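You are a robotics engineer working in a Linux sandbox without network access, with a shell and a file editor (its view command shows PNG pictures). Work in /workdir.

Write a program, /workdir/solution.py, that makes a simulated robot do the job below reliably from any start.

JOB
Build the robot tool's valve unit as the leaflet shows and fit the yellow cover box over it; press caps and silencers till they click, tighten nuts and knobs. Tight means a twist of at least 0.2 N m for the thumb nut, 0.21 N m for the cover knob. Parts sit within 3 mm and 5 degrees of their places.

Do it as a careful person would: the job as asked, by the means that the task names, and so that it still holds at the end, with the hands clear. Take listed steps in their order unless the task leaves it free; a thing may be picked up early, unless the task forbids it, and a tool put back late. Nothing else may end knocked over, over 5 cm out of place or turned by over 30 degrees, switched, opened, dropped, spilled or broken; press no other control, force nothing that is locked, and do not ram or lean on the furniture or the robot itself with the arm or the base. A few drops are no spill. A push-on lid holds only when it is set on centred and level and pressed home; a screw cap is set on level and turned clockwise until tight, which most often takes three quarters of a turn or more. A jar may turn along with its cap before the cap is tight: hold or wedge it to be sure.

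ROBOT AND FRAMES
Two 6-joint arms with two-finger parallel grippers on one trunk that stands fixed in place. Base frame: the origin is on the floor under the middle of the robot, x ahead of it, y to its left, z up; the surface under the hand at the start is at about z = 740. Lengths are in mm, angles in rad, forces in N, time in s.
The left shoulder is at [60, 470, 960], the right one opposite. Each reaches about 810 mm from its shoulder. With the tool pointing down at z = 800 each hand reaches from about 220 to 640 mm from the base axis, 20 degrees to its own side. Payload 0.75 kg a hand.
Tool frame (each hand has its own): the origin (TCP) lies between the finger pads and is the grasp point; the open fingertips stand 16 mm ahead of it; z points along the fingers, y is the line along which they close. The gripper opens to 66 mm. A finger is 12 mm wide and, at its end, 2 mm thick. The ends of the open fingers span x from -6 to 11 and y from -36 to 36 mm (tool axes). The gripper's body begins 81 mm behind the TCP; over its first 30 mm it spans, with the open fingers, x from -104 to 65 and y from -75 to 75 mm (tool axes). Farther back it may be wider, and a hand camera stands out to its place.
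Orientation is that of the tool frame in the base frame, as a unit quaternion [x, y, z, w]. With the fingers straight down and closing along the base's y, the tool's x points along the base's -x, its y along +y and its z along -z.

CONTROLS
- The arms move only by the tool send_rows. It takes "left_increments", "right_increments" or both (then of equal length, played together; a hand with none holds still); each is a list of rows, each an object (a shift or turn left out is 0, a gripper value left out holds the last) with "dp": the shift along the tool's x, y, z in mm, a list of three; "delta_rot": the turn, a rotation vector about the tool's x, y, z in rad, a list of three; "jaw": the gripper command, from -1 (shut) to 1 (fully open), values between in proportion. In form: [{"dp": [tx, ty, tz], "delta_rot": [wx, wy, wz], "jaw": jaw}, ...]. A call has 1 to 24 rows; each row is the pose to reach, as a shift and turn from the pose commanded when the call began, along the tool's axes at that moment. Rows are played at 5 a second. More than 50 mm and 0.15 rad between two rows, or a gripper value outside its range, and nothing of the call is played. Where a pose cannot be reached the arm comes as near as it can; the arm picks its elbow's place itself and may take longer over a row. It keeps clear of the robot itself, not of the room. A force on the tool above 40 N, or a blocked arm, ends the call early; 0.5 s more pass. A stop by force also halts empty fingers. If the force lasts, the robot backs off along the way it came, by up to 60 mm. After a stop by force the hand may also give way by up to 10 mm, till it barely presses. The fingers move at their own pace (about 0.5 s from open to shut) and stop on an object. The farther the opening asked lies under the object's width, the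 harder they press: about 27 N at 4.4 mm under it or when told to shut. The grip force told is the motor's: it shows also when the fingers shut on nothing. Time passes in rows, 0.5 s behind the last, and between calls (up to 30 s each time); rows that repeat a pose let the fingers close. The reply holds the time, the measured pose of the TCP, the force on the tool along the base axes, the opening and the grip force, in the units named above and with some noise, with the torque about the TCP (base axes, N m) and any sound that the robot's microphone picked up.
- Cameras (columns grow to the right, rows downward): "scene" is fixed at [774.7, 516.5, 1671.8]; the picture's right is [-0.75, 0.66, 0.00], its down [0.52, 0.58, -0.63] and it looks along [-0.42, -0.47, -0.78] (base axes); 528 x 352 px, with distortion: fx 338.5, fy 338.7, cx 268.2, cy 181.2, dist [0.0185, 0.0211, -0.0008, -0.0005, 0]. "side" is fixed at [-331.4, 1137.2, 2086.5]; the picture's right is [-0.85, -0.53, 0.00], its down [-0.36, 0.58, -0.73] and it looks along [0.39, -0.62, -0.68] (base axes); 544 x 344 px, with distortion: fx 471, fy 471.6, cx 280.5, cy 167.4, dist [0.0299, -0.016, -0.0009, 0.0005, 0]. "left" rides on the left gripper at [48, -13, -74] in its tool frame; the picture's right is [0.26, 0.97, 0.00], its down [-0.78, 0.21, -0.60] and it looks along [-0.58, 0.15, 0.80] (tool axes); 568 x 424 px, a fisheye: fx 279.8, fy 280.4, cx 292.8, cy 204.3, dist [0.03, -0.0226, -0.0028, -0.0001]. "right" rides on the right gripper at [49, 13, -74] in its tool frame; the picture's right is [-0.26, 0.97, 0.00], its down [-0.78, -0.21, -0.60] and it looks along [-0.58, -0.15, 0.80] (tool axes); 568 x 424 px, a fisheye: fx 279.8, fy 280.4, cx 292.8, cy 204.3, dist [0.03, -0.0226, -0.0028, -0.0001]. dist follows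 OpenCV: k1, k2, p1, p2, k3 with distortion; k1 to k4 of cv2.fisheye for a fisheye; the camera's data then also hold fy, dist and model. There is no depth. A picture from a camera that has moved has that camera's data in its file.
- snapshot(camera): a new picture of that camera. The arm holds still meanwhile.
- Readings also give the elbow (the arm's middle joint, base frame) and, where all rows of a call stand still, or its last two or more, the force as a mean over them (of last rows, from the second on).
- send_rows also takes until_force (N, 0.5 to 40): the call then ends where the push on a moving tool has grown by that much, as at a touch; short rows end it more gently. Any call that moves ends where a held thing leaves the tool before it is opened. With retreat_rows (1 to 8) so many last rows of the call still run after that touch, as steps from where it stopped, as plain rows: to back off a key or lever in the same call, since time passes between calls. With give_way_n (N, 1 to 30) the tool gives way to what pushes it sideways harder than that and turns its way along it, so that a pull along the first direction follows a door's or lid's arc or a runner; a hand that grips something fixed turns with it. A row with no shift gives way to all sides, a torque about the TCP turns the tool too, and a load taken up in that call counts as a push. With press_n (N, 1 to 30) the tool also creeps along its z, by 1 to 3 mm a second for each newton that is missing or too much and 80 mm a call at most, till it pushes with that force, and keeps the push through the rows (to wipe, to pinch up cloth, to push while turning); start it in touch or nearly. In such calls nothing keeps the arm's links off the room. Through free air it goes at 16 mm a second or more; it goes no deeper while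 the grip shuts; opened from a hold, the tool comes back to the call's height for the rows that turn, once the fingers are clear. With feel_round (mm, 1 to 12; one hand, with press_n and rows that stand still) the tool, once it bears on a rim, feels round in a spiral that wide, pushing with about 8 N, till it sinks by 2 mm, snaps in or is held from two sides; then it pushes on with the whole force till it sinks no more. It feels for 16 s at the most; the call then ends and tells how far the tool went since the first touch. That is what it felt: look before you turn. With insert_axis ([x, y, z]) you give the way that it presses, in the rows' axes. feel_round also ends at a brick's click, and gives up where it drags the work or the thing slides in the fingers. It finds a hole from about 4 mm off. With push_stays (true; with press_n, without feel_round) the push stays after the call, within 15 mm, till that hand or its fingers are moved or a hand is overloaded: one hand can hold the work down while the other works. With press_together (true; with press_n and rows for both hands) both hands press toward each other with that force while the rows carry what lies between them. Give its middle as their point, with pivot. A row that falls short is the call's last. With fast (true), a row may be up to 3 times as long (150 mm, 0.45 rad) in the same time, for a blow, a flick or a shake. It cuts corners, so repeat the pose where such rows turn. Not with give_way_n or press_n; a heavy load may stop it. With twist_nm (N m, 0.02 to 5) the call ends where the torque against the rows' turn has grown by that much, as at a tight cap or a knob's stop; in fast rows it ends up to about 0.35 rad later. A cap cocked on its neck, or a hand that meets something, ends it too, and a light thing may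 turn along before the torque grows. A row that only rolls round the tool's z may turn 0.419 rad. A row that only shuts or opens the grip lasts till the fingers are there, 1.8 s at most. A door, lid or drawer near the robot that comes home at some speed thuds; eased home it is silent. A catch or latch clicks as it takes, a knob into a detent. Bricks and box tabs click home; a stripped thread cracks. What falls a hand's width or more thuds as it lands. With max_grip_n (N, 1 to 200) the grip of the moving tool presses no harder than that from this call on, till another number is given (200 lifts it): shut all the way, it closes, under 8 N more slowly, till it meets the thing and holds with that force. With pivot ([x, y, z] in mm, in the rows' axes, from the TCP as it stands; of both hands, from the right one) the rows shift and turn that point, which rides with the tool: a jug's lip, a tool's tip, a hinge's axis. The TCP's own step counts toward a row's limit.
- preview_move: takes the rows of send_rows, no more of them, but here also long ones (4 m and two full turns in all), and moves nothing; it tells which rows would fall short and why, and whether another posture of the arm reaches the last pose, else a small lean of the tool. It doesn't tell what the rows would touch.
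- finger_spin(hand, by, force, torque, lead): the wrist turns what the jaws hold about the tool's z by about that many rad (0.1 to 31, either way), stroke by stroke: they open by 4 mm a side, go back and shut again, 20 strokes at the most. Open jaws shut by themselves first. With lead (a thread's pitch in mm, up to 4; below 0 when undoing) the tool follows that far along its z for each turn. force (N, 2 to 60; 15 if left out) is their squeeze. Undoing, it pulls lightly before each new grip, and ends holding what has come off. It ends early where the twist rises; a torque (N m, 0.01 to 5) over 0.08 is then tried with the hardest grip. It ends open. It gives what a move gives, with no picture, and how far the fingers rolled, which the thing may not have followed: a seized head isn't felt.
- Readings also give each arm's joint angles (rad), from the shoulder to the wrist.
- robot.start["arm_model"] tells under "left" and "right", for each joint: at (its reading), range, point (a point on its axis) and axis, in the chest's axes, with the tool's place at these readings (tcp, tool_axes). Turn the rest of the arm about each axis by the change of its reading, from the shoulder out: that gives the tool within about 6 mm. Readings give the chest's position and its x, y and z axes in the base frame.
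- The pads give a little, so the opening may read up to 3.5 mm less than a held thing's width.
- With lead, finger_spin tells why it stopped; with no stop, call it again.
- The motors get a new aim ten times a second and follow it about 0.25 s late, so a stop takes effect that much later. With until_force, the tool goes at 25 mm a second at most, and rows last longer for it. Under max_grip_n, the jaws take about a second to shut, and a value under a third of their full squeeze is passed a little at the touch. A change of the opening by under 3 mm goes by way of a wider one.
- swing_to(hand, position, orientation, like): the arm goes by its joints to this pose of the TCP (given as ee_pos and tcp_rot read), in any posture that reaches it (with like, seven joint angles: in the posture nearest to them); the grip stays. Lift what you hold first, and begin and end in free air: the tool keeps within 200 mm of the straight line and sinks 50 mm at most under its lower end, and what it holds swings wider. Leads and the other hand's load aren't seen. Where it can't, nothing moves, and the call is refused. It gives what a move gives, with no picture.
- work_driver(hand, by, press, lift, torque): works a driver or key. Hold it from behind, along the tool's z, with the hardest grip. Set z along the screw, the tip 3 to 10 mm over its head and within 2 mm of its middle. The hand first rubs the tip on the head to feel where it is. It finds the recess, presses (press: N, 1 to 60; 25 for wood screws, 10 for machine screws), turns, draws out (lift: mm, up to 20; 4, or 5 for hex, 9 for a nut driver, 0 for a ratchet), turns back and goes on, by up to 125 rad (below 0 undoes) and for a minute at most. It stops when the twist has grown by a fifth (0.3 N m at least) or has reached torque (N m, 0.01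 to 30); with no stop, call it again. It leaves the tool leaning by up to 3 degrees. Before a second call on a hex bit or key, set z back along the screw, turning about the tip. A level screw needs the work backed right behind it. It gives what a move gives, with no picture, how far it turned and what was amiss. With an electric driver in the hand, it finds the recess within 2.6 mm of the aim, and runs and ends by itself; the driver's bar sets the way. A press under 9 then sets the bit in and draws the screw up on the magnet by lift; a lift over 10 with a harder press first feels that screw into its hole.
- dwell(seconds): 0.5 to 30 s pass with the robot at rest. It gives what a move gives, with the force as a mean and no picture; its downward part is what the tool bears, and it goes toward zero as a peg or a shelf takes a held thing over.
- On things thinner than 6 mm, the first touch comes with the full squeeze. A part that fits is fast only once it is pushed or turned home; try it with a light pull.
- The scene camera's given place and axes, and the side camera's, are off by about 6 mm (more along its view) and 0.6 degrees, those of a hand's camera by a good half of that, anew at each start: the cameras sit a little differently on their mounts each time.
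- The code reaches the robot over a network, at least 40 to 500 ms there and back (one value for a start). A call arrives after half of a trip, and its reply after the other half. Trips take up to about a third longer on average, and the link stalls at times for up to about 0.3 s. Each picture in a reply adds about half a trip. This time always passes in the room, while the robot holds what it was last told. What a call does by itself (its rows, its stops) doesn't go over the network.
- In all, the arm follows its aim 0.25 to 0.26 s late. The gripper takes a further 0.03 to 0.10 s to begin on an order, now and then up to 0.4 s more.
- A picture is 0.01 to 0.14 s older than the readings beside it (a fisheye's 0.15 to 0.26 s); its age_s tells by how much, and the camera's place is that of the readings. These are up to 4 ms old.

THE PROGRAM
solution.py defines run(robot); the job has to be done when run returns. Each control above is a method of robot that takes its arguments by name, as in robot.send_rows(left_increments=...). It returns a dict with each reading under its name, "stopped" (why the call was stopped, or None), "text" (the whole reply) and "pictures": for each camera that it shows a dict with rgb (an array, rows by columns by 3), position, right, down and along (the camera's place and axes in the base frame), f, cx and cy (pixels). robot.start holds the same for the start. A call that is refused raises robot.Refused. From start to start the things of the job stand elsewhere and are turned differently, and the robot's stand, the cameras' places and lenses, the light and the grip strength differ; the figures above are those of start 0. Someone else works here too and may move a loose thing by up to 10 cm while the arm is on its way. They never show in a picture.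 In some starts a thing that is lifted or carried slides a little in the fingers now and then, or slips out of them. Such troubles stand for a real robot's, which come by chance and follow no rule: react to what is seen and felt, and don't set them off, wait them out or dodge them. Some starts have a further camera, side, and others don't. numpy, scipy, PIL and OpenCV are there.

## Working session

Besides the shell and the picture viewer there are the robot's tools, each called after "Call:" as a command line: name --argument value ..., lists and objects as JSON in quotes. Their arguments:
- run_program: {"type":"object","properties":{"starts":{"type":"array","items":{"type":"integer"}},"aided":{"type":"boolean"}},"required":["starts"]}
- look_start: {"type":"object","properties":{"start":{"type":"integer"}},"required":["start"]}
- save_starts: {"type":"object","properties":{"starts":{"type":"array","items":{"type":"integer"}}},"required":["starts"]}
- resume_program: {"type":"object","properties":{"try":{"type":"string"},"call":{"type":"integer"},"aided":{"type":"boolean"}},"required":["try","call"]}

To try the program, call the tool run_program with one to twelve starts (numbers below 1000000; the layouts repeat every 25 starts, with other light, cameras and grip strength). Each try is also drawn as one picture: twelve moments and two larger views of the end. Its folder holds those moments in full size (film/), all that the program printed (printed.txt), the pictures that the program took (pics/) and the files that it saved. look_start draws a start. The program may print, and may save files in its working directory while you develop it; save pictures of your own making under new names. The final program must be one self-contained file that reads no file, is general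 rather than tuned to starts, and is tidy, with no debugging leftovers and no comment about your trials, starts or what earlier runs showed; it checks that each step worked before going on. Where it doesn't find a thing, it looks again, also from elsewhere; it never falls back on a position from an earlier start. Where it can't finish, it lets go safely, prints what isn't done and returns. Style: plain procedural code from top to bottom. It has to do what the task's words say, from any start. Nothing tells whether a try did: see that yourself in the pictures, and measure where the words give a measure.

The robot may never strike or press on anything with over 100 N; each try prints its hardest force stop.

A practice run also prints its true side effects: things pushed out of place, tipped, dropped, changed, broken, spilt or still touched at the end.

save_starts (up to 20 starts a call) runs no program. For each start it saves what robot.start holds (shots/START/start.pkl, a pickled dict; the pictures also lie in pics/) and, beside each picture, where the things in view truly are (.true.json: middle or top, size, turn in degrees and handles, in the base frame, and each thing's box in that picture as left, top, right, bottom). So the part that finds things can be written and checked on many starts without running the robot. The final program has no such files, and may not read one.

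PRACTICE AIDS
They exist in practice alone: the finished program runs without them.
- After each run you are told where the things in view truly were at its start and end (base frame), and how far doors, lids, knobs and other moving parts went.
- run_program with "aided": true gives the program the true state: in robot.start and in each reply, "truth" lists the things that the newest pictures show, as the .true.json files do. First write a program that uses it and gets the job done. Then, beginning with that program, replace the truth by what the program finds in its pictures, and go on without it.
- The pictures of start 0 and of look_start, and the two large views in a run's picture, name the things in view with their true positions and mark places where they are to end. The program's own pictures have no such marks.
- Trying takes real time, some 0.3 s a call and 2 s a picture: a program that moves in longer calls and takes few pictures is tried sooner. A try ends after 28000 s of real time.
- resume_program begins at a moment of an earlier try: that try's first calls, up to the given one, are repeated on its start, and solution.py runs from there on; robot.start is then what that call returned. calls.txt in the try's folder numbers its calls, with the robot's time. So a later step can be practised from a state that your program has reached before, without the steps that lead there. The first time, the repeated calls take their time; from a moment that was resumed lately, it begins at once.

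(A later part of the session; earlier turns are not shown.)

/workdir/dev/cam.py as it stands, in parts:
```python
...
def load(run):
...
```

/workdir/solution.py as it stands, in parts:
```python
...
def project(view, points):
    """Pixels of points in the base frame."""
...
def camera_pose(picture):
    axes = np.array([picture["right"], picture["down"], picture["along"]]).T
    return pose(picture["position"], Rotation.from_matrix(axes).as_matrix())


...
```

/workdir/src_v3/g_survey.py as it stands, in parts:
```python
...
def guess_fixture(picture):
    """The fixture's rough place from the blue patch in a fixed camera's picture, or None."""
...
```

```bash
cd /workdir; grep -B1 "^   stroke" runs/018_start119/trace.txt | grep -v "^--" | paste - - | awk '{for(i=1;i<=NF;i++){if($i=="Tz")tz=$(i+1); if($i=="w")w=$(i+1); if($i=="g")g=$(i+1); if($i=="stroke")s=$(i+1)" "$(i+2)" "$(i+4)" h"$(i+6)}; print tz,w,g,s}' | tail -26 | paste - - ; echo; grep -B1 "^   stroke" runs/018_start124/trace.txt | grep -v "^--" | paste - - | awk '{for(i=1;i<=NF;i++){if($i=="Tz")tz=$(i+1); if($i=="w")w=$(i+1); if($i=="g")g=$(i+1); if($i=="stroke")s=$(i+1)" "$(i+2)" "$(i+4)" h"$(i+6)}; print tz,w,g,s}' | sed -n '8,22p;46,62p' | paste - -; ls runs/018_start124; tail -5 runs/018_start124/printed.txt
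```

```text
0.15 23.3 23.0 5.50 False 5.8 h-1.6	-0.18 23.2 23.2 1.55 True 6.0 h-1.1
-0.39 21.6 22.8 0.84 True 6.2 h-0.1	-0.3 23.2 23.0 1.20 True 6.3 h-1.2
-0.3 22.9 23.0 1.20 True 6.5 h-1.5	-0.33 21.7 23.1 1.55 True 6.8 h-1.3
-0.34 21.5 23.3 1.55 True 7.0 h-1.1	-0.25 21.9 23.3 0.83 True 7.2 h-0.2
-0.39 21.8 22.7 0.83 True 7.3 h0.3	-0.15 16.2 22.8 2.02 False 7.6 h-1.1
-0.28 22.0 23.0 0.83 True 7.7 h0.9	-0.26 21.6 23.0 0.83 True 7.9 h0.6
0.08 8.9 23.3 1.37 False 8.7 h-3.2	0.09 8.9 23.2 1.37 False 8.9 h-3.4
-0.08 22.8 22.7 0.46 True 9.0 h0.5	0.02 0.0 18.3 1.03 False 9.2 h-3.1
0.08 20.6 22.8 1.83 False 9.5 h-0.7	0.05 9.4 22.2 1.37 False 9.7 h-3.6
0.01 21.0 22.9 1.83 False 10.0 h-0.9	0.05 0.2 19.7 1.03 False 10.1 h-2.9
0.01 8.7 22.7 1.37 False 10.4 h-3.4	0.0 9.3 22.7 1.37 False 10.6 h-3.3
0.1 20.7 22.9 1.83 False 10.9 h-1.7	-0.03 0.2 18.1 1.49 False 11.1 h-3.0
-0.01 0.0 21.6 1.03 False 11.3 h-3.0	0.05 8.9 22.4 1.44 False 11.5 h-3.4

0.0 23.3 25.5 5.50 False 3.5 h3.2	0.03 23.3 25.0 5.50 False 4.4 h1.7
0.06 23.2 24.4 5.50 False 5.2 h2.2	0.4 23.5 25.1 5.50 False 6.1 h0.7
-0.2 22.3 25.7 0.84 True 6.3 h2.3	-0.15 23.6 24.8 0.36 True 6.3 h1.8
0.19 23.1 25.1 5.50 False 5.8 h-0.3	0.03 23.2 25.2 2.15 True 6.1 h0.6
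-0.13 23.2 25.1 0.84 True 6.3 h-0.0	-0.15 22.3 24.9 0.84 True 6.4 h0.9
-0.23 23.6 25.2 0.84 True 6.5 h0.3	-0.14 23.4 25.4 0.84 True 6.6 h0.9
-0.2 21.0 25.1 0.84 True 6.8 h1.1	-0.25 21.8 25.1 0.60 True 6.9 h3.5
0.13 29.2 24.9 1.31 False 0.5 h6.9	0.1 29.3 24.7 1.31 False 6.8 h-1.6
0.09 27.8 25.0 1.31 False 7.0 h-0.5	0.1 27.8 25.1 1.31 False 7.3 h-2.2
0.19 29.0 24.9 1.31 False 7.6 h0.3	-0.3 27.2 24.9 0.71 True 7.7 h-1.1
-0.02 28.2 24.9 0.83 True 7.9 h2.5	-0.33 27.6 24.9 0.00 True 7.9 h-0.7
0.01 27.4 25.0 5.50 False 2.2 h5.0	0.07 27.3 25.1 5.50 False 3.3 h2.9
0.05 27.0 25.6 5.50 False 4.4 h1.6	0.05 27.4 24.6 5.50 False 5.5 h-0.3
0.07 27.1 24.9 5.50 False 6.6 h-2.2	0.37 27.2 25.1 5.50 False 7.7 h-5.3
-0.13 27.5 24.8 0.12 True 7.7 h1.1	-0.19 27.1 25.2 0.12 True 7.7 h0.2
c
calls.txt
film
film.png
pics
printed.txt
solution.py
trace.txt
v
```

```bash
cd /workdir; ls tmp/found_* | tr '\n' ' '; ls runs/018_start116/pics runs/018_start116/film | head -20; ls shots | tr '\n' ' '
```

```text
tmp/found_0.pkl tmp/found_1.pkl tmp/found_10.pkl tmp/found_11.pkl tmp/found_12.pkl tmp/found_13.pkl tmp/found_14.pkl tmp/found_15.pkl tmp/found_18.pkl tmp/found_2.pkl tmp/found_23.pkl tmp/found_3.pkl tmp/found_4.pkl tmp/found_6.pkl tmp/found_7.pkl tmp/found_8.pkl tmp/found_9.pkl runs/018_start116/film:
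00_0s.png
01_0s.png
02_0s.png
03_0s.png
04_0s.png
05_0s.png
06_0s.png
07_0s.png
08_0s.png
09_0s.png
10_0s.png
11_0s.png

runs/018_start116/pics:
000_left.json
000_left.png
000_right.json
000_right.png
000_scene.json
0 1 10 11 12 13 14 15 16 17 18 19 2 20 21 22 23 24 3 4 5 6 7 8 9 
```

Call:
save_starts --starts '[116,141,166,191,216,241,130,155,180,205,133,158,183,208,147,172,197,222,138,163]'

```text
shots/116: start.pkl, pics/000_scene.true.json, pics/000_right.true.json, pics/000_left.true.json, pics/000_side.true.json
shots/141: start.pkl, pics/000_scene.true.json, pics/000_right.true.json, pics/000_left.true.json, pics/000_side.true.json
shots/166: start.pkl, pics/000_scene.true.json, pics/000_right.true.json, pics/000_left.true.json, pics/000_side.true.json
shots/191: start.pkl, pics/000_scene.true.json, pics/000_right.true.json, pics/000_left.true.json, pics/000_side.true.json
shots/216: start.pkl, pics/000_scene.true.json, pics/000_right.true.json, pics/000_left.true.json, pics/000_side.true.json
shots/241: start.pkl, pics/000_scene.true.json, pics/000_right.true.json, pics/000_left.true.json, pics/000_side.true.json
shots/130: start.pkl, pics/000_scene.true.json, pics/000_right.true.json, pics/000_left.true.json, pics/000_side.true.json
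shots/155: start.pkl, pics/000_scene.true.json, pics/000_right.true.json, pics/000_left.true.json, pics/000_side.true.json
shots/180: start.pkl, pics/000_scene.true.json, pics/000_right.true.json, pics/000_left.true.json, pics/000_side.true.json
shots/205: start.pkl, pics/000_scene.true.json, pics/000_right.true.json, pics/000_left.true.json, pics/000_side.true.json
shots/133: start.pkl, pics/000_scene.true.json, pics/000_right.true.json, pics/000_left.true.json, pics/000_side.true.json
shots/158: start.pkl, pics/000_scene.true.json, pics/000_right.true.json, pics/000_left.true.json, pics/000_side.true.json
shots/183: start.pkl, pics/000_scene.true.json, pics/000_right.true.json, pics/000_left.true.json, pics/000_side.true.json
shots/208: start.pkl, pics/000_scene.true.json, pics/000_right.true.json, pics/000_left.true.json, pics/000_side.true.json
shots/147: start.pkl, pics/000_scene.true.json, pics/000_right.true.json, pics/000_left.true.json, pics/000_side.true.json
shots/172: start.pkl, pics/000_scene.true.json, pics/000_right.true.json, pics/000_left.true.json, pics/000_side.true.json
shots/197: start.pkl, pics/000_scene.true.json, pics/000_right.true.json, pics/000_left.true.json, pics/000_side.true.json
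shots/222: start.pkl, pics/000_scene.true.json, pics/000_right.true.json, pics/000_left.true.json, pics/000_side.true.json
shots/138: start.pkl, pics/000_scene.true.json, pics/000_right.true.json, pics/000_left.true.json, pics/000_side.true.json
shots/163: start.pkl, pics/000_scene.true.json, pics/000_right.true.json, pics/000_left.true.json, pics/000_side.true.json
```

```bash
cd /workdir; cat > dev/t71.py <<'E'
import sys,glob,pickle,numpy as np,cv2,json
sys.path.insert(0,'/workdir'); import solution as S
FX={}
for l in range(25):
    import os
    f=f'tmp/found_{l}.pkl'
    if not os.path.exists(f):
        cs=[c for r in glob.glob('runs/01[68]_start*') if int(r.split('start')[1])%25==l for c in glob.glob(r+'/c/*.pkl')]
        if not cs: print('no layout',l); continue
        c=min(cs,key=lambda s:int(s.split('/')[-1][:-4])); pickle.dump(pickle.load(open(c,'rb')),open(f,'wb'))
    j=pickle.load(open(f,'rb')); FX[l]=j['fixture'][:2,3]
    p=[p for p in j['parts'] if p['kind']=='cover'][0]
    print(l,j['fixture'][:2,3].round(),p['pose'][:2,3].round(),'yaw %.0f'%(np.arctan2(p['pose'][1,0],p['pose'][0,0])/S.DEG),len(j['parts']))
ims=[]
for s in (116,141,166,191,216,241):
    st=pickle.load(open(f'shots/{s}/start.pkl','rb')); print(s,list(st['pictures']),[S.guess_fixture(st['pictures'][c]) for c in st['pictures'] if c in('scene','side')])
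    ims.append(cv2.resize(st['pictures']['scene']['rgb'],(528,352)))
cv2.imwrite('tmp/a.png',np.vstack([np.hstack(ims[:3]),np.hstack(ims[3:])])[:,:,::-1])
E
python dev/t71.py
```

```text
0 [383. -50.] [ 327. -505.] yaw -84 18
1 [436.  97.] [ 534. -331.] yaw 32 18
2 [383.  51.] [ 376. -346.] yaw -122 18
3 [428.   0.] [ 405. -289.] yaw -104 18
4 [440.   1.] [ 411. -350.] yaw 94 18
5 [433.  50.] [ 521. -324.] yaw -57 18
6 [433. 102.] [ 469. -332.] yaw 55 18
7 [ 383. -153.] [ 497. -536.] yaw -5 18
8 [431. -51.] [ 524. -433.] yaw -75 18
9 [ 437. -101.] [ 425. -468.] yaw 124 18
10 [430.   1.] [ 416. -332.] yaw 93 18
11 [ 431. -201.] [ 564. -523.] yaw -83 18
12 [428. 103.] [ 408. -223.] yaw -166 18
13 [482. 103.] [ 493. -291.] yaw -86 18
14 [430.   1.] [ 462. -408.] yaw 56 18
15 [434. -49.] [ 484. -461.] yaw -20 18
no layout 16
17 [429.  -2.] [ 416. -426.] yaw 145 18
18 [444. 104.] [ 454. -310.] yaw -44 18
19 [432. 100.] [ 610. -314.] yaw 151 18
20 [380.   0.] [ 479. -362.] yaw 92 18
21 [429.  51.] [ 445. -349.] yaw -153 18
22 [432. 102.] [ 580. -274.] yaw -121 18
23 [434. -98.] [ 583. -491.] yaw 37 18
24 [434. -50.] [ 403. -393.] yaw 88 18
116 ['scene', 'right', 'left', 'side'] [None, array([424.        ,  20.41322314, 760.        ])]
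141 ['scene', 'right', 'left', 'side'] [array([450.,  46., 760.]), array([439.4025974 , -16.15584416, 760.        ])]
166 ['scene', 'right', 'left', 'side'] [array([438., -22., 760.]), array([418.53968254,  60.22222222, 760.        ])]
191 ['scene', 'right', 'left', 'side'] [array([420.21301775,  65.19526627, 760.        ]), array([444.93081761,  -8.51572327, 760.        ])]
216 ['scene', 'right', 'left', 'side'] [array([448., -48., 760.]), array([419.1884058, -22.       , 760.       ])]
241 ['scene', 'right', 'left', 'side'] [array([454.57534247, -23.91780822, 760.        ]), array([426.        ,  47.93939394, 760.        ])]
```

View /workdir/tmp/a.png

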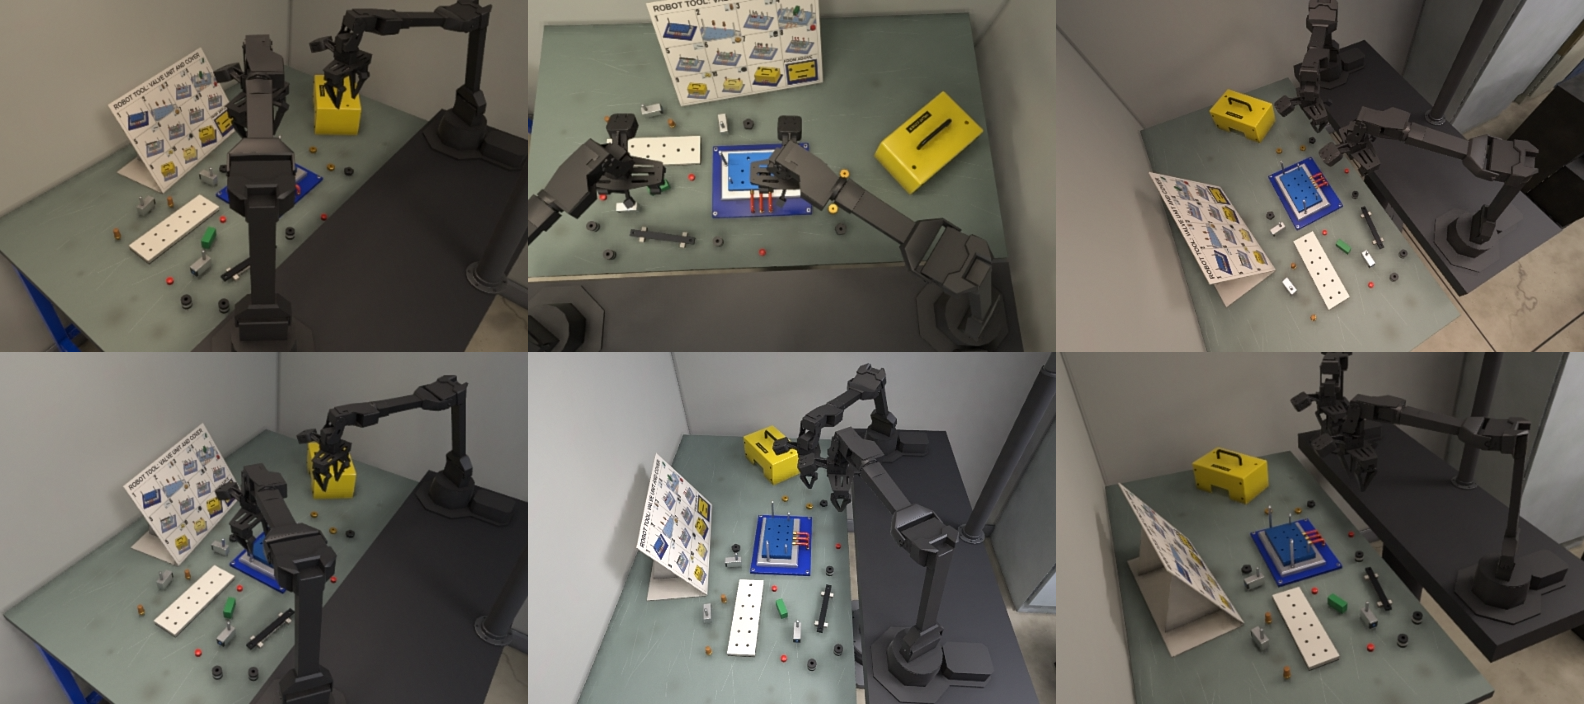

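```bash
cd /workdir; cat > dev/t72.py <<'E'
import sys,glob,pickle,numpy as np,cv2,json
sys.path.insert(0,'/workdir'); import solution as S
from solution import *
def guess(pictures):
    grid = np.moveaxis(np.mgrid[200:700:4, -450:450:4, 760:761], 0, -1)[:, :, 0].astype(float)
    seen=0
    for picture in pictures:
        view = dict(pose=camera_pose(picture), model=picture["model"], dist=picture["dist"],
                focal=np.array([picture["f"], picture["fy"]]), centre=np.array([picture["cx"], picture["cy"]]))
        colours = cv2.remap(picture["rgb"], project(view, grid).astype(np.float32), None, cv2.INTER_LINEAR).astype(float)
        blue = (colours[..., 2] > 1.25 * colours[..., 0]) & (colours[..., 2] > 1.1 * colours[..., 1]) & (colours[..., 2] > 40)
        seen=seen+blue
    cover = cv2.blur(np.float32(seen>0), (67, 51), borderType=cv2.BORDER_CONSTANT)
    return grid[cover > 0.97 * cover.max()].mean(0),cover.max()
np.set_printoptions(precision=0,suppress=True)
for d in sorted(glob.glob('shots/*'),key=lambda s:(int(s[6:])%25,int(s[6:]))):
    st=pickle.load(open(d+'/start.pkl','rb')); T=None
    for f in glob.glob(d+'/pics/*.true.json'):
        t=json.load(open(f)); t=t if isinstance(t,list) else t.get('things',t)
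        for x in t:
            if 'manifold' in x['name'] or 'base' in x['name']: T=x
    P=st['pictures']; old=S.guess_fixture(P['scene']); g,c=guess(P.values()); g2,c2=guess([P[k] for k in P if k!='side']); g3,c3=guess([P['scene']])
    ref=np.array(T['centre'][:2]) if T else g[:2]
    print(d[6:],T['name'] if T else None,ref,'old',None if old is None else old[:2]-ref,'scene',g3[:2]-ref,'all',g[:2]-ref,'%.2f'%c,'noside',g2[:2]-ref,'%.2f'%c2)
E
python dev/t72.py; python - <<'E'
import json
t=json.load(open('/workdir/shots/116/pics/000_scene.true.json')); print(str(t)[:600])
E
```

```text
0 None [376. -42.] old [  1. -36.] scene [ 1. -6.] all [0. 0.] 0.98 noside [ 0. -8.] 0.97
1 None [417. 122.] old [ 10. -30.] scene [9. 2.] all [0. 0.] 0.99 noside [-4.  6.] 0.95
2 None [377.  61.] old [  5. -17.] scene [ 5. 17.] all [0. 0.] 0.98 noside [-4.  3.] 0.97
3 None [428.   2.] old [-1. 26.] scene [-0. -4.] all [0. 0.] 0.96 noside [ 3. -5.] 0.95
4 None [431.  -1.] old [-25.  16.] scene [-10.   5.] all [0. 0.] 0.98 noside [-6. -3.] 0.90
5 None [430.  44.] old [ 13. -22.] scene [14. 10.] all [0. 0.] 0.91 noside [-3. -6.] 0.87
130 None [426.  56.] old [ -4. -23.] scene [-4. 12.] all [0. 0.] 0.94 noside [  7. -11.] 0.93
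155 None [420.  63.] old [  2. -39.] scene [ 2. -5.] all [0. 0.] 0.95 noside [  3. -17.] 0.94
180 None [427.  55.] old [  7. -27.] scene [7. 9.] all [0. 0.] 0.95 noside [-1. -4.] 0.91
205 None [414.  54.] old [ 10. -40.] scene [  9. -14.] all [0. 0.] 0.88 noside [  4. -17.] 0.82
6 None [420. 120.] old [ -2. -46.] scene [ -2. -10.] all [0. 0.] 0.88 noside [ -2. -17.] 0.87
7 None [ 389. -143.] old [ -4. -23.] scene [-4. 12.] all [0. 0.] 0.95 noside [-3.  9.] 0.85
8 None [431. -49.] old [-5. 15.] scene [ -5. -15.] all [0. 0.] 0.97 noside [ 1. -5.] 0.95
133 None [433. -40.] old [ 8. 40.] scene [ 8. 12.] all [0. 0.] 0.88 noside [ 2. -5.] 0.83
158 None [434. -42.] old [  2. -20.] scene [ 3. 13.] all [0. 0.] 0.96 noside [3. 4.] 0.95
183 None [438. -49.] old [ 7. 17.] scene [  7. -15.] all [0. 0.] 0.92 noside [-0. -4.] 0.90
208 None [428. -45.] old [ 11. -25.] scene [11.  8.] all [0. 0.] 0.96 noside [ 9. -3.] 0.94
9 None [425. -89.] old [ 14. -37.] scene [15. -6.] all [0. 0.] 0.96 noside [-2. -1.] 0.95
10 None [428.  -0.] old [  8. -20.] scene [ 8. 16.] all [0. 0.] 0.97 noside [-2.  5.] 0.92
11 None [ 438. -194.] old [22. 42.] scene [23. 16.] all [0. 0.] 0.98 noside [-15.   2.] 0.94
12 None [426. 112.] old [  2. -66.] scene [  4. -19.] all [0. 0.] 0.88 noside [ 11. -18.] 0.85
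13 None [472. 107.] old [ -6. -23.] scene [-6. 11.] all [0. 0.] 0.97 noside [-6. -4.] 0.92
138 None [474. 103.] old [ -3. -27.] scene [-2.  6.] all [0. 0.] 0.92 noside [-9.  1.] 0.90
163 None [475.  92.] old [13. -8.] scene [13. 25.] all [0. 0.] 0.97 noside [ 5. -9.] 0.96
14 None [430.  14.] old [ 10. -24.] scene [10.  5.] all [0. 0.] 0.93 noside [ 1. -0.] 0.88
15 None [430. -52.] old [-4. 24.] scene [-2. -7.] all [0. 0.] 0.96 noside [ -6. -13.] 0.94
16 None [432.   5.] old [-7. 61.] scene [-6. 58.] all [0. 0.] 0.93 noside [-7.  1.] 0.86
116 None [426.  14.] old None scene [6. 0.] all [0. 0.] 0.84 noside [ 0. -8.] 0.68
141 None [439.   6.] old [11. 40.] scene [11. 10.] all [0. 0.] 0.96 noside [-9. -3.] 0.90
166 None [433.  13.] old [  5. -35.] scene [ 5. -5.] all [0. 0.] 0.90 noside [ 3. -9.] 0.88
191 None [433.  11.] old [-13.  54.] scene [-8. 51.] all [0. 0.] 0.89 noside [-13.  -3.] 0.83
216 None [433.  -3.] old [ 15. -45.] scene [15. -8.] all [0. 0.] 0.96 noside [ 7. -3.] 0.96
241 None [436.   8.] old [ 18. -32.] scene [17.  6.] all [0. 0.] 0.92 noside [-0. -0.] 0.88
17 None [427.  15.] old [ 10. -45.] scene [ 9. -7.] all [0. 0.] 0.95 noside [ 2. -5.] 0.94
18 None [419.  93.] old [13. 53.] scene [12. 23.] all [0. 0.] 0.94 noside [-3.  5.] 0.89
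19 None [440. 115.] old [-14. -45.] scene [-14.  -9.] all [0. 0.] 0.97 noside [-12.  -9.] 0.93
20 None [384.   6.] old [ -3. -24.] scene [-4. 15.] all [0. 0.] 0.99 noside [1. 6.] 0.91
21 None [429.  73.] old [  3. -23.] scene [ 4. 11.] all [0. 0.] 0.90 noside [ 4. -4.] 0.90
22 None [420. 104.] old [ 12. -32.] scene [12.  4.] all [0. 0.] 0.95 noside [ -4. -11.] 0.89
147 None [428. 102.] old [ 12. -42.] scene [11. -3.] all [0. 0.] 0.95 noside [-1. -6.] 0.94
172 None [424. 106.] old [12. 48.] scene [16. 20.] all [0. 0.] 0.97 noside [ 2. -3.] 0.96
197 None [419. 109.] old [  9. -43.] scene [  8. -11.] all [0. 0.] 0.94 noside [  1. -17.] 0.94
222 None [429. 110.] old [  3. -32.] scene [2. 3.] all [0. 0.] 0.98 noside [ -5. -12.] 0.97
23 None [434. -99.] old [  1. -51.] scene [ -2. -17.] all [0. 0.] 0.91 noside [  4. -12.] 0.88
24 None [427. -52.] old [ 17. -24.] scene [16. 15.] all [0. 0.] 0.93 noside [-5.  6.] 0.92
{'time_s': 0.0, 'things': [{'name': 'air valve', 'centre': [365.0, 357.0, 774.0], 'size': [22.0, 54.0, 68.0], 'yaw': -180.0, 'tilt': 0, 'foot_top_z': [740.0, 808.0], 'box': [190, 250, 211, 278]}, {'name': 'solenoid coil', 'centre': [243.0, 401.0, 752.0], 'size': [26.0, 26.0, 24.0], 'yaw': -101.0, 'tilt': 0, 'foot_top_z': [740.0, 764.0], 'box': [218, 298, 229, 314]}, {'name': 'air valve', 'centre': [595.0, 103.0, 774.0], 'size': [22.0, 54.0, 68.0], 'yaw': 97.0, 'tilt': 0, 'foot_top_z': [740.0, 808.0], 'box': [199, 167, 218, 186]}, {'name': 'solenoid coil', 'centre': [319.0, 450.0, 752.0], 'size
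```

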